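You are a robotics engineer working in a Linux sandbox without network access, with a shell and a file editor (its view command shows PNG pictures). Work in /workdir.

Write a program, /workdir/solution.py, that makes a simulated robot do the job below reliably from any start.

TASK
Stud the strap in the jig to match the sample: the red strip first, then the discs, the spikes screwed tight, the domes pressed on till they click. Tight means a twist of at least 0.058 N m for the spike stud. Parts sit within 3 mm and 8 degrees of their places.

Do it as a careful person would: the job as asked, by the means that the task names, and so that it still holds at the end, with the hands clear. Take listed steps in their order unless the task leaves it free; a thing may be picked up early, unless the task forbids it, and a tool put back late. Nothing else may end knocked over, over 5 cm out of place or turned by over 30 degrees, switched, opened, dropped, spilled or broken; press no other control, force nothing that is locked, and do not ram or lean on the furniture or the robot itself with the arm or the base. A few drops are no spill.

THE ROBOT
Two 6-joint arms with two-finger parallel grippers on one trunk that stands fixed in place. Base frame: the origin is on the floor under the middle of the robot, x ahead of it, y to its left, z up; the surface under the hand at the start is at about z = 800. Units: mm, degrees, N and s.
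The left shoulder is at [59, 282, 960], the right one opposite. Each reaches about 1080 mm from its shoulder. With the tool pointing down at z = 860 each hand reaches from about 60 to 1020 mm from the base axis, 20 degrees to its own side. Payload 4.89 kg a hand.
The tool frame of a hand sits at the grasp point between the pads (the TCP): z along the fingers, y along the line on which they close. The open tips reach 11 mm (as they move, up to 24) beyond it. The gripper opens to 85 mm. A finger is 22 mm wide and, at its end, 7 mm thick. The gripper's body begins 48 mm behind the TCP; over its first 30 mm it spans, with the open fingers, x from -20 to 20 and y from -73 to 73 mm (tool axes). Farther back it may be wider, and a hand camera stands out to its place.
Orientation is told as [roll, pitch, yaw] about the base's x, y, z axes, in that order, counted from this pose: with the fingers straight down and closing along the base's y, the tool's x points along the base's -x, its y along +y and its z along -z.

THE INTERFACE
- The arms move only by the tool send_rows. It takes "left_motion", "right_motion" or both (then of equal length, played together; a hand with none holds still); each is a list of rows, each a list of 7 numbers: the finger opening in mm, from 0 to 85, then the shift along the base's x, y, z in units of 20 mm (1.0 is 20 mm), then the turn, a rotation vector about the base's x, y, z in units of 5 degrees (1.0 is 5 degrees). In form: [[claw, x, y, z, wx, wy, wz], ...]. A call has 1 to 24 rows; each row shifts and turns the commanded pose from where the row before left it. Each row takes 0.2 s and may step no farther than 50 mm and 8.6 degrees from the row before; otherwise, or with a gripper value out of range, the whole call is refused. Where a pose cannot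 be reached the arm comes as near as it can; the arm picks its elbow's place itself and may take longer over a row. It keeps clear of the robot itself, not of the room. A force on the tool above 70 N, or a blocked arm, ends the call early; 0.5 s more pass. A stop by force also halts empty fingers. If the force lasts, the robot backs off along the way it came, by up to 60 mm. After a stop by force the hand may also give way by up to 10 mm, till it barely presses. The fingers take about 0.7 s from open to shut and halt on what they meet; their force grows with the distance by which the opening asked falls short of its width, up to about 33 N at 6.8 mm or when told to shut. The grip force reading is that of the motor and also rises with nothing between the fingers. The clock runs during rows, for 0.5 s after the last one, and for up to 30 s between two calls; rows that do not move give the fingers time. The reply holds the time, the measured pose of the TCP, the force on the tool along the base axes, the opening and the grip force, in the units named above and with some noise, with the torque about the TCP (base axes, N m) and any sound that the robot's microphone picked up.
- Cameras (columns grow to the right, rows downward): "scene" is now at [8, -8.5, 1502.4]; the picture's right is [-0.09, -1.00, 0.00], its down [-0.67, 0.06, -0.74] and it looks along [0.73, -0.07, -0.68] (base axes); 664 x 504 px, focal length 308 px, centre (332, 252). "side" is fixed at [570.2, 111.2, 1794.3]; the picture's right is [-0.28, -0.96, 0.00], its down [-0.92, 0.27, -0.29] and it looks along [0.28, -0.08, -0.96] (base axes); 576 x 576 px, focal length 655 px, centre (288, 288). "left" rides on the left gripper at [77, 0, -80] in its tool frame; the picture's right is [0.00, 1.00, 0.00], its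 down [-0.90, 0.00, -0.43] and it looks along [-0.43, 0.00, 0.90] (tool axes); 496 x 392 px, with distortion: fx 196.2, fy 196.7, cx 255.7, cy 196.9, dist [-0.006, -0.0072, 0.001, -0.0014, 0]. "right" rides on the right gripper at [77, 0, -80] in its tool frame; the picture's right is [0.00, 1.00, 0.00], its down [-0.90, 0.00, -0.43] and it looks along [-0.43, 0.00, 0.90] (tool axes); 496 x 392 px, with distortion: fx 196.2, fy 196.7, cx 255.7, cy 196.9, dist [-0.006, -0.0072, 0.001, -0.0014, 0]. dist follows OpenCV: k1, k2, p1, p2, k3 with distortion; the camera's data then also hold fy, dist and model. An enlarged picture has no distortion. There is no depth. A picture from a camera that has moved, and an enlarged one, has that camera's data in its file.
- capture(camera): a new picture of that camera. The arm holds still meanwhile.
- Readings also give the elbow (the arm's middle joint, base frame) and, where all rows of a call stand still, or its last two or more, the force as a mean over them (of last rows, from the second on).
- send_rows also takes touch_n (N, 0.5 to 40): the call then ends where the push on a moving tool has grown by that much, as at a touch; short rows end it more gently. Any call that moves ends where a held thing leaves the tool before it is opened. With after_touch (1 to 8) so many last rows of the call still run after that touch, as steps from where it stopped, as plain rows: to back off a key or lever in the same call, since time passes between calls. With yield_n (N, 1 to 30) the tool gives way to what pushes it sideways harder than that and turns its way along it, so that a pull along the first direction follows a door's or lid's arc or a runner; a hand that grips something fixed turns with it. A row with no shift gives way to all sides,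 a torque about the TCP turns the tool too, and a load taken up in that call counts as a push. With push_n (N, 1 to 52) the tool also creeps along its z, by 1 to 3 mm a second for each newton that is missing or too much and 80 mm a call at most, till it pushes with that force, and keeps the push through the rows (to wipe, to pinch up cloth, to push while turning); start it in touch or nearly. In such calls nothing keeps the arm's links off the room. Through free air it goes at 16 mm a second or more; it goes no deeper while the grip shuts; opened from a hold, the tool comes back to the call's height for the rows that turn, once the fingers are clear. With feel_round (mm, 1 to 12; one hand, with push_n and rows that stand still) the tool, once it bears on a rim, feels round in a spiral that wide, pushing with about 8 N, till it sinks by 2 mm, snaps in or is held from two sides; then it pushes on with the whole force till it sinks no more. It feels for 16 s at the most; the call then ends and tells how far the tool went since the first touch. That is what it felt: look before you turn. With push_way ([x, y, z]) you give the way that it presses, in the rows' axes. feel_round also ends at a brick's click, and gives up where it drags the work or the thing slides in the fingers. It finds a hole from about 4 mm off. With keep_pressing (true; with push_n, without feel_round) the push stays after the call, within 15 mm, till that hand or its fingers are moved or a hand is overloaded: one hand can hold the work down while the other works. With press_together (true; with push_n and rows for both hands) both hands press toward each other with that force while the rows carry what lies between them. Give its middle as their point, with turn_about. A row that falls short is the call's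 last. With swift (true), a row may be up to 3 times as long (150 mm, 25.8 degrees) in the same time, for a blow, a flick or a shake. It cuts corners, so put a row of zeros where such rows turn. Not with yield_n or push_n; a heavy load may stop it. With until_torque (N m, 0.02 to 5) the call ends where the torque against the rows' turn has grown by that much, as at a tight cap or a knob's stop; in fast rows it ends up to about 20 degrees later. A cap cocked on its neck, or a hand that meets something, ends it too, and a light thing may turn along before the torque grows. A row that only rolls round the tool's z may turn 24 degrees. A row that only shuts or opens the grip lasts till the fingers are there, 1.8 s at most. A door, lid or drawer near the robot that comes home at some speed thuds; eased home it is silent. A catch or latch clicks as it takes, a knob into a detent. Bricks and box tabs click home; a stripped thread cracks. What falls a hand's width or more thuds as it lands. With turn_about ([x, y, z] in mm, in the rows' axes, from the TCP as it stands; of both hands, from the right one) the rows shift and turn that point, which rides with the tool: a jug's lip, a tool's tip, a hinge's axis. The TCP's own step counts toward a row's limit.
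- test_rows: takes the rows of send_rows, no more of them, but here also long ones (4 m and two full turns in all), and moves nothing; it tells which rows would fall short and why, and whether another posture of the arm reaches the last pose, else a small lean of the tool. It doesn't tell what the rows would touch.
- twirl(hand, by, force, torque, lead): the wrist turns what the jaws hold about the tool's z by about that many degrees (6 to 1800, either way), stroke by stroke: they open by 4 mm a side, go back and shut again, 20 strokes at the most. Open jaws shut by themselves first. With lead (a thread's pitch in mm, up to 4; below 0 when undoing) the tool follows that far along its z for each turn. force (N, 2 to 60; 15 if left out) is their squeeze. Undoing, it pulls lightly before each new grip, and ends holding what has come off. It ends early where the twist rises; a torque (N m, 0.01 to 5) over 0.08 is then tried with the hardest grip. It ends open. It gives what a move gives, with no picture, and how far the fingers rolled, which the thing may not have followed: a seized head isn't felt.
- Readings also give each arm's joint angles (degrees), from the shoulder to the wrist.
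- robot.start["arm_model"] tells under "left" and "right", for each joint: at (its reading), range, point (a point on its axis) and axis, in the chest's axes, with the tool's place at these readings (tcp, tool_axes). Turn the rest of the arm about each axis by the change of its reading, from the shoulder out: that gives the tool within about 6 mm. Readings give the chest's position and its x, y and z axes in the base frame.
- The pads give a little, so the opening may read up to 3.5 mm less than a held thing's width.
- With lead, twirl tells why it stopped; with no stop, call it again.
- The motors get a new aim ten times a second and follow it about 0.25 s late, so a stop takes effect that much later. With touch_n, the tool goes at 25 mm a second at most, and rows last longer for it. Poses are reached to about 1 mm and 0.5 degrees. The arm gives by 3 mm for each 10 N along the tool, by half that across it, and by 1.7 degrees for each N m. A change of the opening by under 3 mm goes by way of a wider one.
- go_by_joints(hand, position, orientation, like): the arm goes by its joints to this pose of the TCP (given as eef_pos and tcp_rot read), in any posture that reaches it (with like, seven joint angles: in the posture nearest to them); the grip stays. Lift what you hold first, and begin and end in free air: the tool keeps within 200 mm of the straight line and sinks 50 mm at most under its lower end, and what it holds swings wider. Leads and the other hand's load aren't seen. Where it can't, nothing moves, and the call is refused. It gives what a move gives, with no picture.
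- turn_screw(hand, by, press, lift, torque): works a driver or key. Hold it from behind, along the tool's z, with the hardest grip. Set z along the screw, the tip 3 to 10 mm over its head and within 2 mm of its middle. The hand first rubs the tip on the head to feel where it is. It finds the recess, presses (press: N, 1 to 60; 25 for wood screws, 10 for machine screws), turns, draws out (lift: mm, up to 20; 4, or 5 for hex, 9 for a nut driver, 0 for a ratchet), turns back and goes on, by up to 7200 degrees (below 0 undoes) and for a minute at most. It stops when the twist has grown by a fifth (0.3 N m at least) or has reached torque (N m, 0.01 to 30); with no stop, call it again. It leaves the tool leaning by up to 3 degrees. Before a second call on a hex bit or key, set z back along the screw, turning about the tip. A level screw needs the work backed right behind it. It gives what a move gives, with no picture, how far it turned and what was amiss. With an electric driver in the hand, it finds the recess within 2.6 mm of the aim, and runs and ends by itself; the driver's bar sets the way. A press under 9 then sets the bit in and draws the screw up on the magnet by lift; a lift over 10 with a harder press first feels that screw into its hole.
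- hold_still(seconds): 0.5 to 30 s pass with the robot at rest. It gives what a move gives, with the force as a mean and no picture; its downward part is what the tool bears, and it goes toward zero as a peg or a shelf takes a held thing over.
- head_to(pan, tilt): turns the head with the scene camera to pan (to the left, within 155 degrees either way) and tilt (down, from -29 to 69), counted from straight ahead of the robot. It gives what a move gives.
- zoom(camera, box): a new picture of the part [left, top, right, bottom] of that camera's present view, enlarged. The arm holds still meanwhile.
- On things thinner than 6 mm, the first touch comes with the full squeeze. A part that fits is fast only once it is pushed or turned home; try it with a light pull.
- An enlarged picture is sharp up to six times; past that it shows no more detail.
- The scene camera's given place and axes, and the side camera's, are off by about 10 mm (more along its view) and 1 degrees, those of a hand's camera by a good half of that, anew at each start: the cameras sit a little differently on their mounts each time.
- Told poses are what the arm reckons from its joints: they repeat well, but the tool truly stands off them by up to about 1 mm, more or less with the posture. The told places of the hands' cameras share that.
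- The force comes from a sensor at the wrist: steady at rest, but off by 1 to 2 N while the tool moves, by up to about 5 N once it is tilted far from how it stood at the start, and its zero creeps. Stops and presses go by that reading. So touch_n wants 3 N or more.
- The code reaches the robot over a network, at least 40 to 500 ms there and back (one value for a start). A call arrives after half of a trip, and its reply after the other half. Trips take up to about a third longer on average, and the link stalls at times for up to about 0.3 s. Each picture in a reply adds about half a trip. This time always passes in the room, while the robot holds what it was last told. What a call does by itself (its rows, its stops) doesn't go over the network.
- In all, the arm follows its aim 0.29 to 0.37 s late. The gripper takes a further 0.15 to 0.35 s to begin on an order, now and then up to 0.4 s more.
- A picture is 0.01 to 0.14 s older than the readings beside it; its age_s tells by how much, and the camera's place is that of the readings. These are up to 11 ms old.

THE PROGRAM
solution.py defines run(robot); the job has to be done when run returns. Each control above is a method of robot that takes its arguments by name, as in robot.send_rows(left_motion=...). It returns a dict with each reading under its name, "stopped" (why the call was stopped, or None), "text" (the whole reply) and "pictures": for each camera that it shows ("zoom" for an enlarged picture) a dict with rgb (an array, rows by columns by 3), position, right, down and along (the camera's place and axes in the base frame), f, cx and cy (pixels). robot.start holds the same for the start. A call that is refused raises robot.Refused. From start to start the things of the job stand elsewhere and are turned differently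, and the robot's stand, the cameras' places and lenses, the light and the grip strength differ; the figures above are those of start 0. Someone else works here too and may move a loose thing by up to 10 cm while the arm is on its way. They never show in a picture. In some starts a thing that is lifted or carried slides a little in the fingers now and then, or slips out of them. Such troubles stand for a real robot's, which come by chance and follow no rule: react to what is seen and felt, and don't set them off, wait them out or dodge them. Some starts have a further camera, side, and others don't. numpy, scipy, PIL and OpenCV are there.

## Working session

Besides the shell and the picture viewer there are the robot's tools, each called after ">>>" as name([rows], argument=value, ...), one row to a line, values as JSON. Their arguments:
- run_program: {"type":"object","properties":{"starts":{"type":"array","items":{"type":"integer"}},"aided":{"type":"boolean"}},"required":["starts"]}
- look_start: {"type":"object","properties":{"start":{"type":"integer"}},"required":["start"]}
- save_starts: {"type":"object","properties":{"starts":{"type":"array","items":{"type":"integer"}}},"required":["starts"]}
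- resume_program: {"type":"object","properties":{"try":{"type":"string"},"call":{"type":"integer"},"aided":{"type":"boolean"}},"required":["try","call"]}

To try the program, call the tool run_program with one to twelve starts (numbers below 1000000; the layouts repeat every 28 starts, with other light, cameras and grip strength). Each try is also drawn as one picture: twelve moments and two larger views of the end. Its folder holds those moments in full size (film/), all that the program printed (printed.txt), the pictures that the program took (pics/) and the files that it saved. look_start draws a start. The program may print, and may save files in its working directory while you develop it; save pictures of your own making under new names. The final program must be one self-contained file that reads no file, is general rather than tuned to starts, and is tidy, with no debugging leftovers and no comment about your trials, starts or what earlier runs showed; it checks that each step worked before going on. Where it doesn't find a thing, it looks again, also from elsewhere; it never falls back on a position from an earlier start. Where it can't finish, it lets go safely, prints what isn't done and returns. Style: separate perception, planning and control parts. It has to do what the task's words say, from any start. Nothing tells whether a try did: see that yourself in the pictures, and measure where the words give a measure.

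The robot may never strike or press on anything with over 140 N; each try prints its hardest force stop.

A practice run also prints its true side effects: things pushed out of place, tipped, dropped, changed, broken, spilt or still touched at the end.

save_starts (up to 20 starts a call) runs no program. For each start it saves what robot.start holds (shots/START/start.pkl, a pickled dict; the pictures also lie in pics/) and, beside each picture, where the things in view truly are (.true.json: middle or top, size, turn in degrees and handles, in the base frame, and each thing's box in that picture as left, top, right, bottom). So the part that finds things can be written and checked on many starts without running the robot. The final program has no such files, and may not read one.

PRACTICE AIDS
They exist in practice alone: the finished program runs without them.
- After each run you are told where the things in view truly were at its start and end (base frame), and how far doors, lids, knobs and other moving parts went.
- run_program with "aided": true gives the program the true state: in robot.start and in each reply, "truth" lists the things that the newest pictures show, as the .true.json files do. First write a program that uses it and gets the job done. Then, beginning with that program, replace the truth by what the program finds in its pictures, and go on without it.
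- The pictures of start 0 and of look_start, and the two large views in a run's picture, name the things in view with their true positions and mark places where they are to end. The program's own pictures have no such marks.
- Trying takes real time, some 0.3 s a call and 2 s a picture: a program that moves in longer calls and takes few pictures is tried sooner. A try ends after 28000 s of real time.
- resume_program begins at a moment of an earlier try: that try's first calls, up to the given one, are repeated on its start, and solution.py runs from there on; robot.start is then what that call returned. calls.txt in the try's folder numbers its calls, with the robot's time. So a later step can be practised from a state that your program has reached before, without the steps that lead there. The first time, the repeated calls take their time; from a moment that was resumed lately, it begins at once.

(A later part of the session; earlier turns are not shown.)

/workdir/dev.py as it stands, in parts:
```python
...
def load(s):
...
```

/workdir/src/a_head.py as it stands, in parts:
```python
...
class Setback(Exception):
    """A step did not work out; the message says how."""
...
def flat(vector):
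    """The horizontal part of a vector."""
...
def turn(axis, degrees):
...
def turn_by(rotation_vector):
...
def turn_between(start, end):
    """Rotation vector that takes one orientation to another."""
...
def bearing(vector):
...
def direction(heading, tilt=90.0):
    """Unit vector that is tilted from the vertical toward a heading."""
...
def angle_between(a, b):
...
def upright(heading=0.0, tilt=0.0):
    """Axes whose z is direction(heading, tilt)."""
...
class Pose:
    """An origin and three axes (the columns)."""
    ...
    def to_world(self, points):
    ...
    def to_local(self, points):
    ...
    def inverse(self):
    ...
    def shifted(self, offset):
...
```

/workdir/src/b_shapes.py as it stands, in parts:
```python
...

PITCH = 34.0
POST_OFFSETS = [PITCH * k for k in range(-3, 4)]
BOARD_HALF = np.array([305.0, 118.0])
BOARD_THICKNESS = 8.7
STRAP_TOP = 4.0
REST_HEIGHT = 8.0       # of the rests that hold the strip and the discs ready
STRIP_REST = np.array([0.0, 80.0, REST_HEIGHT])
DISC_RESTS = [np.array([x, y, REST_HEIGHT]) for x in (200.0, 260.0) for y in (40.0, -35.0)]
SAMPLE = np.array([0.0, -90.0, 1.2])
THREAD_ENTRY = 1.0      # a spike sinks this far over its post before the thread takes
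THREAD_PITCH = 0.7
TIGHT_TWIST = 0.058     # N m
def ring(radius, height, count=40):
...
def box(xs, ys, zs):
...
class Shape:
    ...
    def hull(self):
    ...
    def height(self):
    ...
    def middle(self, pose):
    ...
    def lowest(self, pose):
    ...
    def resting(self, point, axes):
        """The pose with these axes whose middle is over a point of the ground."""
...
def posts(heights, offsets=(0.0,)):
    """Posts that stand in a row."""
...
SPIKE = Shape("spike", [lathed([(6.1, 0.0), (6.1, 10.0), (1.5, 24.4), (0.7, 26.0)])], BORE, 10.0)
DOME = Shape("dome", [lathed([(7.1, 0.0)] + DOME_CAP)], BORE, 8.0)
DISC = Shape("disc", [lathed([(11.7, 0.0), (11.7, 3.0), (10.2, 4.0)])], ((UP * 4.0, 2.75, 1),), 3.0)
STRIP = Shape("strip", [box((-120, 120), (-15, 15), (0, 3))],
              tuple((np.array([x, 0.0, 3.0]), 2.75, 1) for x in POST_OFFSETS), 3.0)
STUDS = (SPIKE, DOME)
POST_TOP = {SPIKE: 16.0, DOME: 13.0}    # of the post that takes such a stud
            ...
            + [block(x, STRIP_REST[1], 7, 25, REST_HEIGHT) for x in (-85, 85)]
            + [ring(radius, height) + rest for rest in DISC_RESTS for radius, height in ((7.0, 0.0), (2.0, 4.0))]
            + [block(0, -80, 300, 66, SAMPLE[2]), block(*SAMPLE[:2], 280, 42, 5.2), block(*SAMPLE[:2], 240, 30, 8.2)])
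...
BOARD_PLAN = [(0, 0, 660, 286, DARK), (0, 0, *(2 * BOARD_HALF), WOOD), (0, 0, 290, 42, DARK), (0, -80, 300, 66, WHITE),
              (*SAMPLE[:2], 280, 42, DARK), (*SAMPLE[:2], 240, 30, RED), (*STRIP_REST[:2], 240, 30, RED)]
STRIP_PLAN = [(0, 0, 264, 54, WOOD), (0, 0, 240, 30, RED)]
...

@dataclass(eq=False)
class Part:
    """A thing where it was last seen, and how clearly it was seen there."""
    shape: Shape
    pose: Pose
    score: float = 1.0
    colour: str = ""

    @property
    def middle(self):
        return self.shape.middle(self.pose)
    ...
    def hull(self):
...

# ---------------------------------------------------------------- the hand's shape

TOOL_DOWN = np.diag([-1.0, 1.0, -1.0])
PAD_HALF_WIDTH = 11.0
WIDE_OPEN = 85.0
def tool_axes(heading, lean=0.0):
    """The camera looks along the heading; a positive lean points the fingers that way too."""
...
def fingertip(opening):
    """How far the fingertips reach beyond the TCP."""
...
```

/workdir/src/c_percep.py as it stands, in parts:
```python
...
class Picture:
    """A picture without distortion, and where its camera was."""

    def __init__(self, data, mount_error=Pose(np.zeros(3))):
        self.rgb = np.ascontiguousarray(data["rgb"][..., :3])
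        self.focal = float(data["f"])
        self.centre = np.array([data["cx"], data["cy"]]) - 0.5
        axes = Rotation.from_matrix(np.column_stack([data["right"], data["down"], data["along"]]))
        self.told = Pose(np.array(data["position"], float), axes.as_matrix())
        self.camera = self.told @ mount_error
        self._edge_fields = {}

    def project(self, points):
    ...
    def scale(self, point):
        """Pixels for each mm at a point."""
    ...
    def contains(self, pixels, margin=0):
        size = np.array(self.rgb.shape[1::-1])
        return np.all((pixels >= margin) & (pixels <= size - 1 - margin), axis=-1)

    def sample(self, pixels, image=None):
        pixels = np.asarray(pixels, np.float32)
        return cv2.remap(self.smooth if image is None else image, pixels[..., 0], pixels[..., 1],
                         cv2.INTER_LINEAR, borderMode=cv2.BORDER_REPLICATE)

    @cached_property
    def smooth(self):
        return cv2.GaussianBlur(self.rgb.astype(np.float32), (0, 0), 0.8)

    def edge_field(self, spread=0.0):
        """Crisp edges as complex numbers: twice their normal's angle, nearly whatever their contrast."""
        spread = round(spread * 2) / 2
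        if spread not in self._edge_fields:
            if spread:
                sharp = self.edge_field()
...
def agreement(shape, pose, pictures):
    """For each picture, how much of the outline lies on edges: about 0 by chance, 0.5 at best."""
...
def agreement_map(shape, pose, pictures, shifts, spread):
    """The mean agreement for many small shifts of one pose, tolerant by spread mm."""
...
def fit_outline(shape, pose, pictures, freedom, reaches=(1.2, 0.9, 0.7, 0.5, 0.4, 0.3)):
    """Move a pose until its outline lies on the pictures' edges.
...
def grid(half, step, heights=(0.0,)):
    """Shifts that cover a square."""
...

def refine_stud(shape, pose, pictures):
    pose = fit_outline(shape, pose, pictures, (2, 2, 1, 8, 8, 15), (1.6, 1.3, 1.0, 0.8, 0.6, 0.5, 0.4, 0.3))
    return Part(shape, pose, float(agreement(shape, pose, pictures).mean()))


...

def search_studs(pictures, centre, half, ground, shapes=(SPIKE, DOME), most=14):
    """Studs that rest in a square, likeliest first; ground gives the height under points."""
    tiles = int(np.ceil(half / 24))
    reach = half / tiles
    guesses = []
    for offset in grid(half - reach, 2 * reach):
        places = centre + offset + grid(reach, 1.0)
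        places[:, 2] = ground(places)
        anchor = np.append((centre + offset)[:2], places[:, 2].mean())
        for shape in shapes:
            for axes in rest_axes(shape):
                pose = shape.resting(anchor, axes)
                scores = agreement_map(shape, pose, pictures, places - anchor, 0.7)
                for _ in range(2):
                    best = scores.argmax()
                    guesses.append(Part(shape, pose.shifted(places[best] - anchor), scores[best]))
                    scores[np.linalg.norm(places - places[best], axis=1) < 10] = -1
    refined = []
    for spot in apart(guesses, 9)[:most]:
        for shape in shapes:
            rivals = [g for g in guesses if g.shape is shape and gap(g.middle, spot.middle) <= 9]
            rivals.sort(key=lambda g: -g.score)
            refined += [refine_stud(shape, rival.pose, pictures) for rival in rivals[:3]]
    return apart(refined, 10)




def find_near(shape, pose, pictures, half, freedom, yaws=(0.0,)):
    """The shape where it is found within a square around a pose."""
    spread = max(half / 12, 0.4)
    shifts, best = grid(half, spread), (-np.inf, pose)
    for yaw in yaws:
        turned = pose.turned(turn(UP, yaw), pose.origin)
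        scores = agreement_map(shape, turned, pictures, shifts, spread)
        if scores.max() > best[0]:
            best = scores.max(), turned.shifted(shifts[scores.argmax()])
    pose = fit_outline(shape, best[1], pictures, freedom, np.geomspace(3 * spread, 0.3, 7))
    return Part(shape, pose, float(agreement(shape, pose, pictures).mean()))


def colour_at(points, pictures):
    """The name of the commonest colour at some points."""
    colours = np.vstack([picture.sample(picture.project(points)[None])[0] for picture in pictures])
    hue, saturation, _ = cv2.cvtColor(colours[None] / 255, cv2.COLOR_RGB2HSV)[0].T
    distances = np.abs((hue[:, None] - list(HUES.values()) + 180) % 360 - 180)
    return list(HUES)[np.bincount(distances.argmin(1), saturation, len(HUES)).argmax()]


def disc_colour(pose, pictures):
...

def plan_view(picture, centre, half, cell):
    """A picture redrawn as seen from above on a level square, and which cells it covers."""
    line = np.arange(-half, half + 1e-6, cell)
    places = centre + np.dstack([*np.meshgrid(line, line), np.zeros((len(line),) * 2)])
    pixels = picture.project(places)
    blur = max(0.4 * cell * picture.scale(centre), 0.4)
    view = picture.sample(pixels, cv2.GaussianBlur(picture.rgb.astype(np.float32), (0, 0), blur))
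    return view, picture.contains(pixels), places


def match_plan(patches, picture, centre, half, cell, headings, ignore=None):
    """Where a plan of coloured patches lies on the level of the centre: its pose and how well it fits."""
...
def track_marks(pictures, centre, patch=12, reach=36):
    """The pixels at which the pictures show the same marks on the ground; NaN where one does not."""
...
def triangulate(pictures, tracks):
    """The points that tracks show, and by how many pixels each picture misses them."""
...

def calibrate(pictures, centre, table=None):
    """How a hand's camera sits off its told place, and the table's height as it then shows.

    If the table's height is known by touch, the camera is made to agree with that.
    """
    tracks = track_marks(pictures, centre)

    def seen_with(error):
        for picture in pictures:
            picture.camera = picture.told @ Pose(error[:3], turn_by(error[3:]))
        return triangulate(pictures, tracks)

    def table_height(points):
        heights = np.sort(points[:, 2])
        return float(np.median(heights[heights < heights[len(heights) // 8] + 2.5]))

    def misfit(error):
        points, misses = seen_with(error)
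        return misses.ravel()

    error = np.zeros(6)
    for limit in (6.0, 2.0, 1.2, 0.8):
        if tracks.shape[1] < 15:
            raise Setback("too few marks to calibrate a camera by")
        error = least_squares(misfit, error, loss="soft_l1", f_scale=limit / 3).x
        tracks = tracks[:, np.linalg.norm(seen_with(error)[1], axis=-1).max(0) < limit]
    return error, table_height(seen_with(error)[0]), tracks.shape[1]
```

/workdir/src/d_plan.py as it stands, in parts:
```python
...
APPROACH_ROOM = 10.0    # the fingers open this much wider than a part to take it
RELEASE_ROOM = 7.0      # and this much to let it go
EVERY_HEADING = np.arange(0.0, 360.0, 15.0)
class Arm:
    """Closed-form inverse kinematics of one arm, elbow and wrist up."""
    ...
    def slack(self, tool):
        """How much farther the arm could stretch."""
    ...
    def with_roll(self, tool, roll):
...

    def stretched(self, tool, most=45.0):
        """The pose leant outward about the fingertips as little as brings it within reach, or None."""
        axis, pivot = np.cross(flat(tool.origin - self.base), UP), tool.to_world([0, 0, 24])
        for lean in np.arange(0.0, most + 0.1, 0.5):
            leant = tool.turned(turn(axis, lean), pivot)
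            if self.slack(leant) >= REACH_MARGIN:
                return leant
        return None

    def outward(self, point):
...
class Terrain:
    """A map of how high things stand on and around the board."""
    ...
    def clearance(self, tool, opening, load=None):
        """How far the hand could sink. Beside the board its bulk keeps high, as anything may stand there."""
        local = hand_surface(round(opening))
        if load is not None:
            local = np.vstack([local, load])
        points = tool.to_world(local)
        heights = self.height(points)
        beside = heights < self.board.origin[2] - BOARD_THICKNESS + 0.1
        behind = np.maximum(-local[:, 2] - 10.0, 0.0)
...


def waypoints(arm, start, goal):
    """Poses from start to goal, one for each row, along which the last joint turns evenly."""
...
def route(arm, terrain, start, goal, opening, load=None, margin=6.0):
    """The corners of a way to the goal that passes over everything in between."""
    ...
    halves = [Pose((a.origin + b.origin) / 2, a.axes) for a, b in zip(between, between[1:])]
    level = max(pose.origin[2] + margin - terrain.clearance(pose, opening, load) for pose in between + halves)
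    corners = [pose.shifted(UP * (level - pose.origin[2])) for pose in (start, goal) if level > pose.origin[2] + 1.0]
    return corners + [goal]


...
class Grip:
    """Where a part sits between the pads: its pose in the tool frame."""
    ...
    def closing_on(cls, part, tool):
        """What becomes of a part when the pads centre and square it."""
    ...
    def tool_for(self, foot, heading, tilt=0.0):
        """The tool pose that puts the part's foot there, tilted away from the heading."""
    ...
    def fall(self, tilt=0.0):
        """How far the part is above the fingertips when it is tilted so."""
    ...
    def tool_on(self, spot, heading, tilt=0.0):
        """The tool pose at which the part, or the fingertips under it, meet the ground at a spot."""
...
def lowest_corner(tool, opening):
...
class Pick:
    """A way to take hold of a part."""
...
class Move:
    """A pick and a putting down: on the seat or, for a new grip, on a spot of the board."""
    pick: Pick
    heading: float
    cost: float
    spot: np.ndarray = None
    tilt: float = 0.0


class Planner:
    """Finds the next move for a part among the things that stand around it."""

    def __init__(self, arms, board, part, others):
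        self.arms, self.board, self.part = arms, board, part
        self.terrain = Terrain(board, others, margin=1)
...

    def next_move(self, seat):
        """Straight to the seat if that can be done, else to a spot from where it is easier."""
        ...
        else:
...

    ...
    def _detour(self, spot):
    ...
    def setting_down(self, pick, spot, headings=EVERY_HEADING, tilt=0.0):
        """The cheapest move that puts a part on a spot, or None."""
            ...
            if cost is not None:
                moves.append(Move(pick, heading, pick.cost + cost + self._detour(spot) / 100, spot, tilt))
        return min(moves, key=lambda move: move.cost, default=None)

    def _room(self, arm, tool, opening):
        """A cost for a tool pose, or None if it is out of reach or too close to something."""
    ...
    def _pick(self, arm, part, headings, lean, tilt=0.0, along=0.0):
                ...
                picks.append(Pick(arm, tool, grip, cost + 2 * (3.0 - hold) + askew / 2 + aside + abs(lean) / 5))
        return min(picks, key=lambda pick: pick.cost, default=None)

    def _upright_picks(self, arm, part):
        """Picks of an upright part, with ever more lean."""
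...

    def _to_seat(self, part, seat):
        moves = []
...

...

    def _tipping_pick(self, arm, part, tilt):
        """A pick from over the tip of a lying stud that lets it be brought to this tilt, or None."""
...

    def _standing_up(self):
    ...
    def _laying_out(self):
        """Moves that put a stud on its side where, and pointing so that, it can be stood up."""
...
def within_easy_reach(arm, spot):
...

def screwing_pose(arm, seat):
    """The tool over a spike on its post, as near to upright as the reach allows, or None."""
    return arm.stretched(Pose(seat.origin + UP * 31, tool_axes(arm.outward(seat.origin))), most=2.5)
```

```bash
cd /workdir; python3 - <<'E'
# ---- shapes
b=open('src/b_shapes.py').read()
b=b.replace("[ring(radius, height) + rest for rest in DISC_RESTS for radius, height in ((7.0, 0.0), (2.0, 4.0))]","[ring(7.0, 0.0) + rest for rest in DISC_RESTS]")
b=b.replace('''PITCH = 34.0
''','''TABLE_HEIGHT = 800.0    # roughly; it is measured
PITCH = 34.0
''')
b=b.replace('''SAMPLE = np.array([0.0, -90.0, 1.2])
''','''SAMPLE = np.array([0.0, -90.0, 1.2])
STUD_AREA = np.array([-250.0, -30.0, 0.0])
''')
b=b.replace('''

# ---------------------------------------------------------------- the hand's shape''','''

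@dataclass(eq=False)
class Seat(Part):
    """Where a part is to end, and how far the post stands out there before it does."""
    stub: float = 0.0
    filled: bool = False


# ---------------------------------------------------------------- the hand's shape''')
open('src/b_shapes.py','w').write(b)

# ---- perception
c=open('src/c_percep.py').read()
c=c.replace("def refine_stud(","def refine_part(").replace("refine_stud(","refine_part(")
c=c.replace('''def search_studs(pictures, centre, half, ground, shapes=(SPIKE, DOME), most=14):
    """Studs that rest''','''def search_parts(shapes, pictures, centre, half, ground, most):
    """Parts that rest''')
c=c.replace('''def find_near(shape, pose, pictures, half, freedom, yaws=(0.0,)):''','''def find_near(shape, pose, pictures, half, freedom, yaws=(0.0,), heights=(0.0,)):''')
c=c.replace("shifts, best = grid(half, spread), (-np.inf, pose)","shifts, best = grid(half, spread, heights), (-np.inf, pose)")
c=c.replace('''

def colour_at(''','''

def find_in_hand(shape, pose, picture):
    """A held part near a pose; both the pose and the camera's are given in the tool frame."""
    shifts, best = np.outer(np.arange(-10, 10.1, 0.4), X_AXIS), (-np.inf, pose)
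    for tilt in np.arange(-20.0, 20.1, 1.0 if shape is STRIP else 5.0):
        turned = pose.turned(turn(Y_AXIS, tilt), pose.to_world(UP * shape.wall / 2))
        scores = agreement_map(shape, turned, [picture], shifts, 0.5) - 0.003 * (abs(tilt) + np.abs(shifts[:, 0]))
        if scores.max() > best[0]:
            best = scores.max(), turned.shifted(shifts[scores.argmax()])
    pose = fit_outline(shape, best[1], [picture], (1.0, 0.7, 0.05, 1.0, 2.0, 1.0))
    return Part(shape, pose, float(agreement(shape, pose, [picture])[0]))


def colour_at(''')
a=c.index('def calibrate(')
c=c[:a]+'''def calibrate(pictures, centre):
    """How a hand's camera sits off its told place, and the table's height as it then shows."""
    tracks = track_marks(pictures, centre)

    def mount_error(values):
        return Pose(values[:3], turn_by(values[3:]))

    def seen_with(values):
        for picture in pictures:
            picture.camera = picture.told @ mount_error(values)
        return triangulate(pictures, tracks)

    values = np.zeros(6)
    for limit in (6.0, 2.0, 1.2, 0.8):
        if tracks.shape[1] >= 15:
            values = least_squares(lambda v: seen_with(v)[1].ravel(), values, loss="soft_l1", f_scale=limit / 3).x
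            tracks = tracks[:, np.linalg.norm(seen_with(values)[1], axis=-1).max(0) < limit]
    if tracks.shape[1] < 15:
        raise Setback("too few marks to calibrate a camera by")
    heights = np.sort(seen_with(values)[0][:, 2])
    return mount_error(values), float(np.median(heights[heights < heights[len(heights) // 8] + 2.5]))
'''
open('src/c_percep.py','w').write(c)

# ---- planning
s=open('src/d_plan.py').read()
s=s.replace('''    def stretched(self, tool, most=45.0):
        """The pose leant outward about the fingertips as little as brings it within reach, or None."""
        axis, pivot = np.cross(flat(tool.origin - self.base), UP), tool.to_world([0, 0, 24])''','''    def stretched(self, tool, most=45.0, pivot=24.0):
        """The pose leant outward, about a point of its axis, as little as brings it within reach, or None."""
        axis, pivot = np.cross(flat(tool.origin - self.base), UP), tool.to_world(UP * pivot)''')
s=s.replace('''    level = max(pose.origin[2] + margin - terrain.clearance(pose, opening, load) for pose in between + halves)
''','''    lacking = [(margin - terrain.clearance(pose, opening, load), pose.origin[2]) for pose in between + halves]
    if max(lacking)[0] <= 0:
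        return [goal]
    level = max(lack + z for lack, z in lacking)
''')
s=s.replace('''    pick: Pick
    heading: float
    cost: float
    spot: np.ndarray = None
    tilt: float = 0.0
''','''    pick: Pick
    heading: float
    cost: float
    seat: Seat = None
    spot: np.ndarray = None
    tilt: float = 0.0
''')
s=s.replace("self._detour(spot) / 100, spot, tilt))","self._detour(spot) / 100, None, spot, tilt))")
a=s.index('    def next_move');b=s.index('    @cached_property\n    def free_spots')
s=s[:a]+'''    def direct_move(self, seats):
        """The cheapest move straight to one of the seats, or None."""
        return cheapest(self._to_seats(self.part, seats) if self.part.pose.tilt < 30 else [])

    def preparing_move(self, seats):
        """The cheapest move to a spot from where the part is easier to seat, or None."""
        return cheapest(self._relaying(seats) if self.part.pose.tilt < 30 else self._standing_up() or self._laying_out())

'''+s[b:]
s=s.replace("return min(moves, key=lambda move: move.cost, default=None)","return cheapest(moves)").replace("return min(picks, key=lambda pick: pick.cost, default=None)","return cheapest(picks)")
s=s.replace('''class Planner:''','''def cheapest(options):
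    return min(filter(None, options), key=lambda option: option.cost, default=None)


class Planner:''')
a=s.index('    def _to_seat');b=s.index('    def _tipping_pick')
s=s[:a]+'''    def _to_seats(self, part, seats):
        moves = []
        for arm in self.arms:
            for pick in itertools.islice(self._upright_picks(arm, part), 1 if part.shape is SPIKE else None):
                if moves and pick.tool.tilt < 180 - 5 * cheapest(moves).cost:
                    break
                moves += filter(None, [self._seating(pick, seat) for seat in seats])
        return moves

    def _seating(self, pick, seat):
        """The cheapest move that puts a part on its seat, or None."""
        arm, grip, foot = pick.arm, pick.grip, seat.pose.origin
        if grip.shape is SPIKE:
            tool = screwing_pose(arm, foot)
            centred = abs(grip.pose.origin[0]) < 1.0 and grip.pose.tilt > 170 and pick.tool.tilt > 179
            cost = pick.cost + abs(foot[1] - arm.base[1]) / 300
            return Move(pick, arm.outward(foot), cost + 2 * (180 - tool.tilt), seat) if tool and centred else None
        moves = []
        for heading in bearing(seat.pose.axes[:, 0]) + (np.array([0.0, 180.0]) if grip.shape is STRIP else EVERY_HEADING):
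            tool = grip.tool_for(foot + UP * (max(grip.fall(), 0.0) + 1.0), heading)
            cost = self._room(arm, tool, grip.width + RELEASE_ROOM)
            swung = grip.shape is STRIP and tool.axes[:, 0] @ pick.tool.axes[:, 0] < 0
            if cost is not None and arm.stretched(tool.shifted(UP * 14), most=1.0):
                moves.append(Move(pick, heading, pick.cost + cost + 20 * swung, seat))
        return cheapest(moves)

    def _relaying(self, seats):
        """Moves to a spot from where a hand can take the part straight to a seat."""
        shape = self.part.shape
        picks = [pick for arm in self.arms for pick in itertools.islice(self._upright_picks(arm, self.part), 3)]
        takers = [arm for arm in self.all_arms
                  if shape is not SPIKE or any(screwing_pose(arm, seat.pose.origin) for seat in seats)]
        spots = [spot for spot in self.free_spots if any(within_easy_reach(arm, spot) for arm in takers)]
        spots.sort(key=lambda spot: self._detour(spot) + gap(spot, seats[0].pose.origin) / 2)
        for pick in sorted(picks, key=lambda pick: pick.cost) if shape is not STRIP else ():
            for spot in spots:
                move = self.setting_down(pick, spot)
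                if move and self._to_seats(Part(shape, Pose(spot)), seats):
                    return [move]
        return []

'''+s[b:]
s=s.replace("self.all_arms","self.arms")
s=s.replace('''def screwing_pose(arm, seat):
    """The tool over a spike on its post, as near to upright as the reach allows, or None."""
    return arm.stretched(Pose(seat.origin + UP * 31, tool_axes(arm.outward(seat.origin))), most=2.5)''','''def screwing_pose(arm, foot):
    """The tool over a spike on its post, as near to upright as the reach allows, or None."""
    return arm.stretched(Pose(foot + UP * 31, tool_axes(arm.outward(foot))), most=2.5)''')
open('src/d_plan.py','w').write(s)
E
cat > src/e_control.py <<'E'
# ---------------------------------------------------------------- control

MAX_ROWS = 24
ROLL_STEP = 23.0
STROKE = 165.0          # the hand screws from minus this to plus this
SNUG_TWIST = 0.04       # N m
AIMED_TWIST = 0.10      # N m; well over what counts as tight, as the reading is noisy


class Link:
    """The robot, and its latest readings."""

    def __init__(self, robot):
        self.robot = robot
        self.readings = robot.start
        self.heard = ""

    def call(self, control, **arguments):
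        try:
            return getattr(self.robot, control)(**arguments)
        except self.robot.Refused as refusal:
            raise Setback(f"{control} was refused: {refusal}") from refusal

    def send(self, side, rows, **options):
        """Play rows on one arm; tells whether they were stopped early."""
        for first in range(0, len(rows), MAX_ROWS):
            motion = [[float(value) for value in row] for row in rows[first:first + MAX_ROWS]]
            self.readings = self.call("send_rows", **{side + "_motion": motion}, **options)
            self.heard += str(self.readings.get("heard") or "")
            if self.readings["stopped"]:
                return True
        return False

    def look_around(self, pan, tilt):
        self.readings = self.call("head_to", pan=pan, tilt=tilt)
        return Picture(self.call("capture", camera="scene")["pictures"]["scene"])


class Hand:
    """One arm with its gripper and camera."""

    def __init__(self, link, side):
        self.link, self.side = link, side
        self.arm = Arm(link.robot.start, side)
        self.claw = min(self.opening, WIDE_OPEN)
        self.grip = None
        self.height_error = 0.0
        self.view = link.robot.start["pictures"][side]
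        self.mount = self.pose.inverse() @ Picture(self.view).camera
        self.mount_error = Pose(np.zeros(3))

    def _read(self, name):
        return np.array(self.link.readings[f"{self.side}_{name}"], float)

    @property
    def pose(self):
        axes = Rotation.from_euler("xyz", self._read("tcp_rot"), degrees=True).as_matrix() @ TOOL_DOWN
        return Pose(self._read("eef_pos") - UP * self.height_error, axes)

    @property
    def opening(self):
        return float(self._read("grip_width"))

    @property
    def holding(self):
        return self.grip is not None and -3.0 < self.opening - self.grip.width < 2.0

    @property
    def held(self):
        """The pose of the part in the hand."""
        return self.pose @ self.grip.pose

    @property
    def twist(self):
        """The torque that resists tightening."""
        return float(-self._read("ft_torque") @ self.pose.z)

    def _row(self, shift=(0, 0, 0), rotation=(0, 0, 0)):
        return [self.claw, *np.divide(shift, 20.0), *np.divide(rotation, 5.0)]

    def _send(self, rows, **options):
        return self.link.send(self.side, rows, **options)

    def move(self, *corners):
        """Go through free air, pausing at each corner."""
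        rows, here = [], self.pose
        for corner in corners:
            for pose in waypoints(self.arm, here, corner):
                rows.append(self._row(pose.origin - here.origin, turn_between(here.axes, pose.axes)))
                here = pose
            rows.append(self._row())
        if self._send(rows):
            raise Setback(f"the {self.side} hand was stopped on its way")
        if np.linalg.norm(self.pose.origin - here.origin) > 8.0:
            raise Setback(f"the {self.side} hand did not arrive")

    def settle(self, goal):
        """Take out what is left of a move's error, in the arm's smallest steps."""
        for _ in range(4):
            shift, rotation = goal.origin - self.pose.origin, turn_between(self.pose.axes, goal.axes)
            if np.abs(shift[:2]).max() <= 0.6 and abs(shift[2]) <= 0.8 and np.abs(rotation).max() <= 0.4:
                return
            self._send([self._row(np.clip(np.rint(shift), -9, 9), np.clip(np.rint(rotation * 2) / 2, -3, 3)), self._row()])

    def rise(self, distance):
        count = int(np.ceil(abs(distance) / 5.0))
        self._send([self._row(UP * distance / count)] * count)

    def feel(self, distance, step=1.2, force=3.5):
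        """Go up, or down for a distance below zero, until something is felt; tells whether it was."""
        count = int(np.ceil(abs(distance) / step))
        return self._send([self._row(UP * distance / count)] * count + [self._row()], touch_n=force)

    def lower_to(self, goal, beyond=0.0):
        """Go down to a pose, the last of the way slowly; tells whether something was felt."""
        near = goal.shifted(UP * 4.0)
        shift, rotation = near.origin - self.pose.origin, turn_between(self.pose.axes, near.axes)
        count = int(np.ceil(np.linalg.norm(shift) / 4.0))
        if shift[2] < -2.0 and self._send([self._row(shift / count, rotation / count)] * count + [self._row()], touch_n=4.0):
            return True
        self.settle(near)
        return self.feel(goal.origin[2] - beyond - self.pose.origin[2])

    def press(self, force):
        self._send([self._row()] * 6, push_n=force, push_way=[0.0, 0.0, -1.0])

    def tug(self):
        """Pull lightly at what is held; tells whether it is fast."""
        level = self.pose.origin[2]
        self.rise(1.0)
        fast = self.feel(5.0, step=0.8, force=3.0)
        if fast:
            self._send([self._row(UP * (level - self.pose.origin[2]))])
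        return fast

    def set_claw(self, opening):
        self.claw = opening
        self._send([self._row()])

    def let_go(self):
        """Open a little and draw the fingers off upward."""
        self.set_claw(min(max(self.opening, self.grip.width if self.grip else 0.0) + RELEASE_ROOM, WIDE_OPEN))
        self.grip = None
        self.rise(10.0)

    def roll(self, degrees, step=ROLL_STEP, rest=0, **options):
        """Turn about the fingers' own axis; tells whether that was stopped early."""
        count = max(int(np.ceil(abs(degrees) / step)), 1)
        return self._send([self._row(rotation=self.pose.z * degrees / count)] * count + [self._row()] * rest, **options)

    def roll_to(self, angle, **options):
        return self.roll(angle - self.arm.roll(self.pose), **options)

    def stroke(self):
        """One turn of the wrist with a light grip; tells whether the spike has become snug."""
        self.set_claw(SPIKE.width - 4.5)
        return self.roll_to(STROKE, until_torque=SNUG_TWIST)

    def go_back(self, tool):
        """Let the spike go and take the wrist back for the next stroke."""
        self.set_claw(SPIKE.width + RELEASE_ROOM)
        self.roll_to(-STROKE)
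        self.settle(self.arm.with_roll(tool, self.arm.roll(self.pose)))

    def mean_twist(self):
        twists = []
        for _ in range(3):
            self._send([self._row()] * 2)
            twists.append(self.twist)
        return float(np.mean(twists))

    def tighten(self):
        """Turn slowly with the hardest grip; gives the twist that was reached."""
        idle = self.mean_twist()
        self.set_claw(0.0)
        twist = self.twist - idle
        for _ in range(4):
            self.roll(66.0, step=3.0, until_torque=max(AIMED_TWIST - twist, 0.03))
            twist = self.mean_twist() - idle
            if not SNUG_TWIST / 2 < twist < AIMED_TWIST - 0.015:
                break
        return twist

    def look(self, point, width):
        """An enlarged picture of about that width around a point."""
        x, y, depth = (self.pose @ self.mount @ self.mount_error).to_local(point)
        size, focal = np.array(self.view["rgb"].shape[1::-1]), self.view["f"]
        half = (size / 2 - 1) * np.clip(focal * width / max(depth, 1.0) / size[0], 1 / 6, 1.0)
        centre = np.array([self.view["cx"], self.view["cy"]]) + np.array([x, y]) * focal / max(depth, 1.0)
        centre = np.clip(centre, half, size - half)
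        reply = self.link.call("zoom", camera=self.side, box=[float(edge) for edge in (*(centre - half), *(centre + half))])
        return Picture(reply["pictures"]["zoom"], self.mount_error, self.height_error)

    def look_at_load(self, expected):
        """The held part as the camera shows it, in the tool frame."""
        shape = self.grip.shape
        picture = self.look(self.pose.to_world(shape.middle(self.grip.pose)), 200 if shape is STRIP else 50)
        picture.camera = self.pose.inverse() @ picture.camera
        return find_in_hand(shape, expected, picture)


E
cat > src/f_job.py <<'E'
# ---------------------------------------------------------------- the job

CLEAR_SIGHT = 0.2       # the least agreement of a part that is seen from close by
FAINT_SIGHT = 0.17      # and of one that is worth a closer look
TILE = 114.0
PARK_HEIGHT = 280.0
MOST_TRIES = 12         # for each part


class Scout:
    """Moves the hands' cameras about, and keeps what is known of the workplace."""

    def __init__(self, robot):
        self.link = Link(robot)
        self.hands = [Hand(self.link, side) for side in ("left", "right")]
        self.arms = [hand.arm for hand in self.hands]
        self.hand = None    # the one over the board; the other is parked
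        self.board = None
        self.felt_board = False
        self.sample, self.posts, self.seats, self.loose = [], [], [], []

    # -- what stands where

    def standing(self):
        return self.sample + self.posts + [seat for seat in self.seats if seat.filled] + self.loose

    def open_seats(self, shape, colour=None):
        return [seat for seat in self.seats if seat.shape is shape and not seat.filled and colour in (None, seat.colour)]

    def missing(self, shapes):
        return any(len(self.open_seats(shape)) > sum(part.shape is shape for part in self.loose) for shape in shapes)

    def ground(self):
        """The heights of whatever a loose part may lie on."""
        return Terrain(self.board, [seat for seat in self.seats if seat.filled and seat.shape not in STUDS]).height

    # -- getting about

    def park(self, hand):
        outside = np.sign(hand.arm.base[1])
        place = flat(hand.arm.base) + 470 * direction(25 * outside) + UP * (TABLE_HEIGHT + PARK_HEIGHT)
        climb = max(place[2] - 100 - hand.pose.origin[2], 0.0)
        hand.move(hand.pose.shifted(UP * climb), Pose(place, tool_axes(25 * outside)))

    def use(self, arm):
        hand = self.hands[self.arms.index(arm)]
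        if self.hand not in (None, hand):
            self.park(self.hand)
        self.hand = hand
        return hand

    def use_handiest(self, point):
        """Work on with the hand that gets to a point most easily."""
        def ease(hand):
            reach = min(hand.arm.slack(Pose(point + UP * 60, TOOL_DOWN)), 0.0)
            return reach - abs(point[1] - hand.arm.base[1]) / 4 + 60 * (hand is self.hand)
        return self.use(max(self.hands, key=ease).arm)

    def _bulk(self):
        """The opening and the load with which the hand needs room."""
        grip = self.hand.grip
        return (grip.width, grip.surface) if grip else (max(self.hand.claw, self.hand.opening), None)

    def travel(self, goal):
        terrain = Terrain(self.board, self.standing(), margin=8)
        self.hand.move(*route(self.hand.arm, terrain, self.hand.pose, goal, *self._bulk()))

    def open_wide(self):
        """Open the empty fingers, once they are above everything near."""
        hand = self.hand
        if hand.grip is None and hand.claw < WIDE_OPEN:
            lack = 4.0 - Terrain(self.board, self.standing(), margin=30).clearance(hand.pose, hand.claw)
            if lack > 0:
                hand.move(hand.pose.shifted(UP * lack))
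            hand.claw = WIDE_OPEN

    def views(self, targets, width, height, rolls=(-50.0, 0.0, 50.0)):
        """Pictures of some points from several sides, as the hand rolls above them."""
        hand, centre = self.hand, np.mean(targets, axis=0)
        tool = hand.arm.stretched(Pose(centre + UP * height, tool_axes(hand.arm.outward(centre))), pivot=height)
        if tool is None:
            raise Setback("a place is too far away to look at")
        self.open_wide()
        rolls = sorted(rolls, reverse=hand.arm.roll(hand.pose) > 0)
        terrain = Terrain(self.board, self.standing(), margin=8)
        lift = max(7.0 - terrain.clearance(hand.arm.with_roll(tool, roll), *self._bulk())
                   for roll in np.linspace(rolls[0], rolls[-1], 7))
        self.travel(hand.arm.with_roll(tool, rolls[0]).shifted(UP * max(lift, 0.0)))
        pictures = []
        for roll in rolls:
            if pictures and hand.roll_to(roll, rest=1):
                raise Setback("the hand was stopped while it looked")
            pictures += [hand.look(target, width) for target in targets]
        return pictures

    # -- getting to know the workplace

    def prepare(self):
        for hand in self.hands:
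            self.park(hand)
        self.find_board()
        for hand in sorted(self.hands, key=lambda hand: gap(hand.arm.base, self.board.to_world(DISC_RESTS[0]))):
            self.use(hand.arm)
            persist(self.calibrate_camera)
            if not self.seats:
                persist(self.read_sample)
            persist(self.feel_board)
            if not self.loose:
                self.search((DISC,), self.board.to_world(np.mean(DISC_RESTS, axis=0)), 1)
        self.search(STUDS, self.board.to_world(STUD_AREA), 9)

    def find_board(self):
        for pan, tilt in ((0, 43), (25, 43), (-25, 43), (0, 55)):
            centre = np.array([700.0, 0.0, TABLE_HEIGHT + BOARD_THICKNESS])
            pose, score = match_plan(BOARD_PLAN, self.link.look_around(pan, tilt), centre, 400, 8, np.arange(0, 360, 6))
            if score > 0.45:
                self.board = pose
                return
        raise Setback("the board is nowhere to be seen")

    def calibrate_camera(self, attempt):
        """Watch marks on the table at the board's edge from all sides."""
        hand = self.hand
        along = 90 - 50 * attempt
        centre = min(self.board.to_world(box((-along, along), (-115, 115), [-4.0])), key=lambda p: gap(p, hand.arm.base))
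        pictures = []
        self.open_wide()
        for aside, slant, lean, distance in ((0, 10, 0, 200), (-70, 20, 0, 190), (-45, 45, 25, 220), (0, 45, 25, 220),
                                             (45, 45, 25, 220), (70, 20, 0, 190), (0, 0, -15, 190)):
            heading = hand.arm.outward(centre) + aside
            axes = tool_axes(heading, lean)
            self.travel(Pose(centre - distance * direction(heading, 180 - slant) - axes @ hand.mount.origin, axes))
            pictures.append(hand.look(centre, 220))
        hand.mount_error, table = calibrate(pictures, centre)
        if not self.felt_board:
            self.board = self.board.shifted(UP * (table + BOARD_THICKNESS - self.board.origin[2]))

    def overview(self, attempt):
        """One picture of the whole jig."""
        return self.views([self.board.origin], 900, 170 + 25 * attempt, rolls=(25.0 * attempt * (-1) ** attempt,))[0]

    def read_sample(self, attempt):
        """See what belongs on each post."""
        yaws = bearing(self.board.axes[:, 0]) + np.arange(-6, 7)
        self.board = match_plan(BOARD_PLAN, self.overview(attempt), self.board.origin + UP * 4, 60, 3, yaws)[0].shifted(-UP * 4)
        pictures = self.views(self.board.to_world(SAMPLE + [[-55, 0, 20], [55, 0, 20]]), 170, 110, (-35.0, 35.0))
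        strip = find_near(STRIP, self.board @ Pose(SAMPLE + UP * STRAP_TOP), pictures, 9, (3, 3, 2, 0.5, 0.5, 1), (-1, 0, 1))
        rows = [read_post(strip.pose @ Pose(X_AXIS * offset + UP * STRIP.height), pictures) for offset in POST_OFFSETS]
        if strip.score < 0.1 or any(row[-1].score < 0.15 for row in rows):
            raise Setback("the sample could not be made out")
        self.board = Pose(flat(strip.pose.to_world(-flat(SAMPLE))) + UP * self.board.origin[2], upright(bearing(strip.pose.axes[:, 0])))
        self.sample = sum(rows, [])
        self.wanted = rows
        self.lay_out_seats()

    def lay_out_seats(self):
        """Put posts and seats where the board now is known to be."""
        strap = self.board @ Pose(UP * STRAP_TOP)
        self.posts, self.seats = [], [Seat(STRIP, strap, stub=POST_TOP[SPIKE] - STRAP_TOP)]
        for offset, row in zip(POST_OFFSETS, self.wanted):
            stub, level = POST_TOP[row[-1].shape] - STRAP_TOP, STRIP.height
            self.posts.append(Part(posts([stub]), strap @ Pose(X_AXIS * offset)))
            for part in row:
                self.seats.append(Seat(part.shape, strap @ Pose(X_AXIS * offset + UP * level), colour=part.colour, stub=stub - level))
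                level += part.shape.height

    def locate_row(self):
        """The pose of the strap's face, by its bare posts."""
        row = posts([post.shape.height for post in self.posts], POST_OFFSETS)
        strap = self.board @ Pose(UP * STRAP_TOP)
        pictures = self.views(strap.to_world([[-68, 0, 6], [68, 0, 6]]), 120, 70, (-45.0, 0.0, 45.0))
        seen = find_near(row, strap, pictures, 7, (2, 2, 3, 0.05, 0.3, 1), (-1.4, -0.7, 0, 0.7, 1.4), (-2, 0, 2))
        if seen.score < CLEAR_SIGHT:
            raise Setback("the posts could not be made out")
        return Pose(seen.pose.origin, upright(bearing(seen.pose.axes[:, 0])))

    def feel_board(self, attempt):
        """Touch the strap between two posts, and make the hand and its camera agree on its height."""
        hand, strap = self.hand, self.locate_row()
        self.board = Pose(flat(strap.origin) + UP * self.board.origin[2], strap.axes)
        self.lay_out_seats()
        spot = min(strap.to_world(np.outer([-1.5, 1.5], X_AXIS) * PITCH), key=lambda p: gap(p, hand.arm.base))
        across = min(bearing(strap.axes[:, 1]) + np.array([0, 180]), key=lambda h: -direction(h) @ flat(spot - hand.arm.base))
        tool = hand.arm.stretched(Pose(spot + UP * (fingertip(0.0) + 2), tool_axes(across)))
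        hand.claw = 0.0
        self.travel(tool.shifted(UP * 22))
        touched = hand.lower_to(tool, beyond=7.0)
        felt = lowest_corner(hand.pose, 0.0)
        hand.rise(20.0)
        if not touched or abs(felt - strap.origin[2]) > 5.0:
            raise Setback("the strap was not felt where it was seen")
        hand.mount_error = hand.mount_error @ Pose(hand.mount.axes.T @ UP * (strap.origin[2] - felt))
        if self.felt_board:
            hand.height_error += felt - STRAP_TOP - self.board.origin[2]
        else:
            self.board, self.felt_board = Pose(flat(strap.origin) + UP * (felt - STRAP_TOP), strap.axes), True
            self.lay_out_seats()

    # -- finding loose parts

    def search(self, shapes, around, most):
        """Look for what is missing, in ever wider circles."""
        if STRIP in shapes:
            return self.search_strip(most)
        places = self.board.to_local(around) * [1, 1, 0] + grid(4 * TILE, TILE)
        places = self.board.to_world(places[(np.abs(places[:, :2] - (-90, 0)) < (430, 280)).all(1)])
        for tile in sorted(places, key=lambda place: gap(place, around))[:most]:
            if not self.missing(shapes):
                return
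            self.use_handiest(tile)
            try:
                pictures = self.views([tile + UP * 5], 175, 130)
            except Setback:
                continue
            for seen in search_parts(shapes, pictures, tile, TILE / 2 + 3, self.ground(), 10):
                if seen.score > FAINT_SIGHT and self.is_new(seen) and self.missing(shapes):
                    self.note(seen)

    def search_strip(self, attempts):
        def on_sample(places):
            return (np.abs(self.board.to_local(places) - SAMPLE)[..., :2] < (135, 24)).all(-1)

        self.use_handiest(self.board.origin)
        for attempt in range(min(attempts, 3)):
            centre = self.board.origin + UP * REST_HEIGHT
            pose, score = match_plan(STRIP_PLAN, self.overview(attempt), centre, 220, 4, np.arange(0, 180, 2), on_sample)
            self.loose.append(Part(STRIP, pose, score))
            return

    def is_new(self, seen):
        alike = STUDS if seen.shape in STUDS else (seen.shape,)
        return all(gap(seen.middle, known.middle) > 11 for known in self.standing() if known.shape in alike)

    def note(self, guess):
        """Look closely at where a part seems to be, and keep it in mind if it is there."""
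        self.loose.append(guess)
        try:
            seen = self.look_closely(guess)
        finally:
            self.loose.remove(guess)
        if seen and self.is_new(seen):
            self.loose.append(seen)
            return seen
        return None

    def look_closely(self, part):
        """The part as it shows from close by, or None."""
        if part.shape is STRIP:
            pictures = self.views(part.pose.to_world([[-62, 0, 3], [62, 0, 3]]), 150, 80, (-45.0, 0.0, 45.0))
            seen = find_near(STRIP, part.pose, pictures, 9, (3, 3, 3, 2, 2, 2), np.arange(-2, 2.1, 0.5), (-8, -4, 0, 4))
            return seen if seen.score > CLEAR_SIGHT else None
        pictures, ground = self.views([part.middle], 60, 55), self.ground()
        sightings = search_parts(STUDS if part.shape in STUDS else (DISC,), pictures, part.middle, 12, ground, 2)
        sightings = [seen for seen in sightings if seen.score > CLEAR_SIGHT]
        if not sightings:
            return None
        seen = min(sightings, key=lambda seen: gap(seen.middle, part.middle) - 30 * seen.score)
        afloat = seen.shape.lowest(seen.pose) - ground(seen.middle)
        if abs(afloat) < 3.0:
            seen.pose = seen.pose.shifted(UP * (np.clip(afloat, 0.0, 1.0) - afloat))
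        if seen.shape is DISC:
            seen.colour = disc_colour(seen.pose, pictures)
        return seen

    def locate_post(self, seat):
        """Move a seat to where its post is now seen."""
        pictures = self.views([seat.pose.origin + UP * seat.stub / 2], 55, seat.stub / 2 + 50)
        seen = find_near(posts([seat.stub]), seat.pose, pictures, 5, (1.5, 1.5, 1.5, 0.01, 0.01, 0.01))
        if seen.score < CLEAR_SIGHT:
            raise Setback("a post could not be made out")
        self.shift_board(flat(seen.pose.origin - seat.pose.origin))

    def shift_board(self, offset):
        self.board = self.board.shifted(offset)
        for part in self.sample + self.posts + self.seats:
            part.pose = part.pose.shifted(offset)


def persist(step, attempts=3):
    """Do a step, and again in another way if it does not work out."""
    for attempt in range(attempts):
        try:
            return step(attempt)
        except Setback as setback:
            print(f"setback: {setback}")
            if attempt == attempts - 1:
                raise


class Job(Scout):
    """Mounts the parts in their order."""

    def __init__(self, robot):
        super().__init__(robot)
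        self.lost_at = None
        self.as_taken = None

    def mount_all(self, shape):
        for attempt in range(MOST_TRIES * len(self.open_seats(shape))):
            if not self.open_seats(shape):
                return
            try:
                self.advance(shape, attempt)
            except Setback as setback:
                print(f"setback: {setback}")
                self.recover()
        if self.open_seats(shape):
            raise Setback(f"too many tries at the {shape.name}s")

    def advance(self, shape, attempt):
        """Bring one part to its seat, or a step nearer to it."""
        if self.missing((shape,)):
            around = self.board.to_world(STUD_AREA) if self.lost_at is None else self.lost_at
            self.search(STUDS if shape in STUDS else (shape,), around, 9 + 4 * attempt)
        part, move = self.choose([part for part in self.loose if part.shape is shape], self.arms)
        hand = self.use(move.pick.arm)
        if shape is STRIP:
            strap = self.locate_row()
            self.board = Pose(flat(strap.origin) + UP * self.board.origin[2], strap.axes)
            self.lay_out_seats()
        self.loose.remove(part)
        self.lost_at = part.middle
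        part = self.note(part)
        if part is None or part.shape is not shape:
            raise Setback(f"a {shape.name} is no longer where it was")
        part, move = self.choose([part], self.arms)
        if move.pick.arm is not hand.arm:
            return
        self.take(part, move.pick)
        if move.seat:
            self.fit(move)
        else:
            self.put_down(move)

    def choose(self, parts, arms):
        """The part that is best moved next, and its move."""
        planners = [Planner(arms, self.board, part, [other for other in self.standing() if other is not part]) for part in parts]
        for plan in (Planner.direct_move, Planner.preparing_move):
            options = [(planner.part, plan(planner, self.open_seats(planner.part.shape, planner.part.colour)))
                       for planner in planners if self.open_seats(planner.part.shape, planner.part.colour)]
            options = [(part, move) for part, move in options if move]
            if options:
                return min(options, key=lambda option: option[1].cost + 0.7 * (option[1].pick.arm is not self.hand.arm))
        raise Setback("there is no part that a hand can get at")

    def take(self, part, pick):
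        hand = self.hand
        hand.claw = pick.grip.width + APPROACH_ROOM
        self.travel(pick.tool.shifted(UP * (part.hull[:, 2].max() + 7 - lowest_corner(pick.tool, hand.claw))))
        if hand.lower_to(pick.tool) and hand.pose.origin[2] > pick.tool.origin[2] + 2.0:
            raise Setback(f"the fingers met something above the {part.shape.name}")
        hand.settle(Pose(flat(pick.tool.origin) + UP * hand.pose.origin[2], pick.tool.axes))
        hand.grip = Grip.closing_on(part, hand.pose)
        hand.set_claw(0.0)
        if not hand.holding:
            raise Setback(f"the fingers did not close on the {part.shape.name}")
        self.loose.remove(part)
        self.as_taken = hand.look_at_load(hand.grip.pose)
        if hand.feel(8.0, step=2.0, force=6.0):
            self.loose.append(part)
            hand.let_go()
            raise Setback(f"the {part.shape.name} did not come up")

    def check_load(self):
        """Make sure that the part sits between the pads as it did when it was taken."""
        hand, before = self.hand, self.as_taken
        if not hand.holding:
            raise Setback(f"the {before.shape.name} slipped out")
        now = hand.look_at_load(before.pose)
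        if np.linalg.norm(now.middle - before.middle) > 0.9 or angle_between(now.pose.z, before.pose.z) > 5.0:
            raise Setback(f"the {before.shape.name} slid in the fingers")

    def put_down(self, move):
        hand, grip = self.hand, self.hand.grip
        tool = grip.tool_on(move.spot, move.heading, move.tilt)
        self.travel(tool.shifted(UP * 12))
        hand.lower_to(tool, beyond=6.0)
        part = Part(grip.shape, grip.shape.resting(move.spot, upright(move.heading, -move.tilt * (abs(move.tilt) > 30))))
        hand.let_go()
        self.loose.append(part)

    def fit(self, move):
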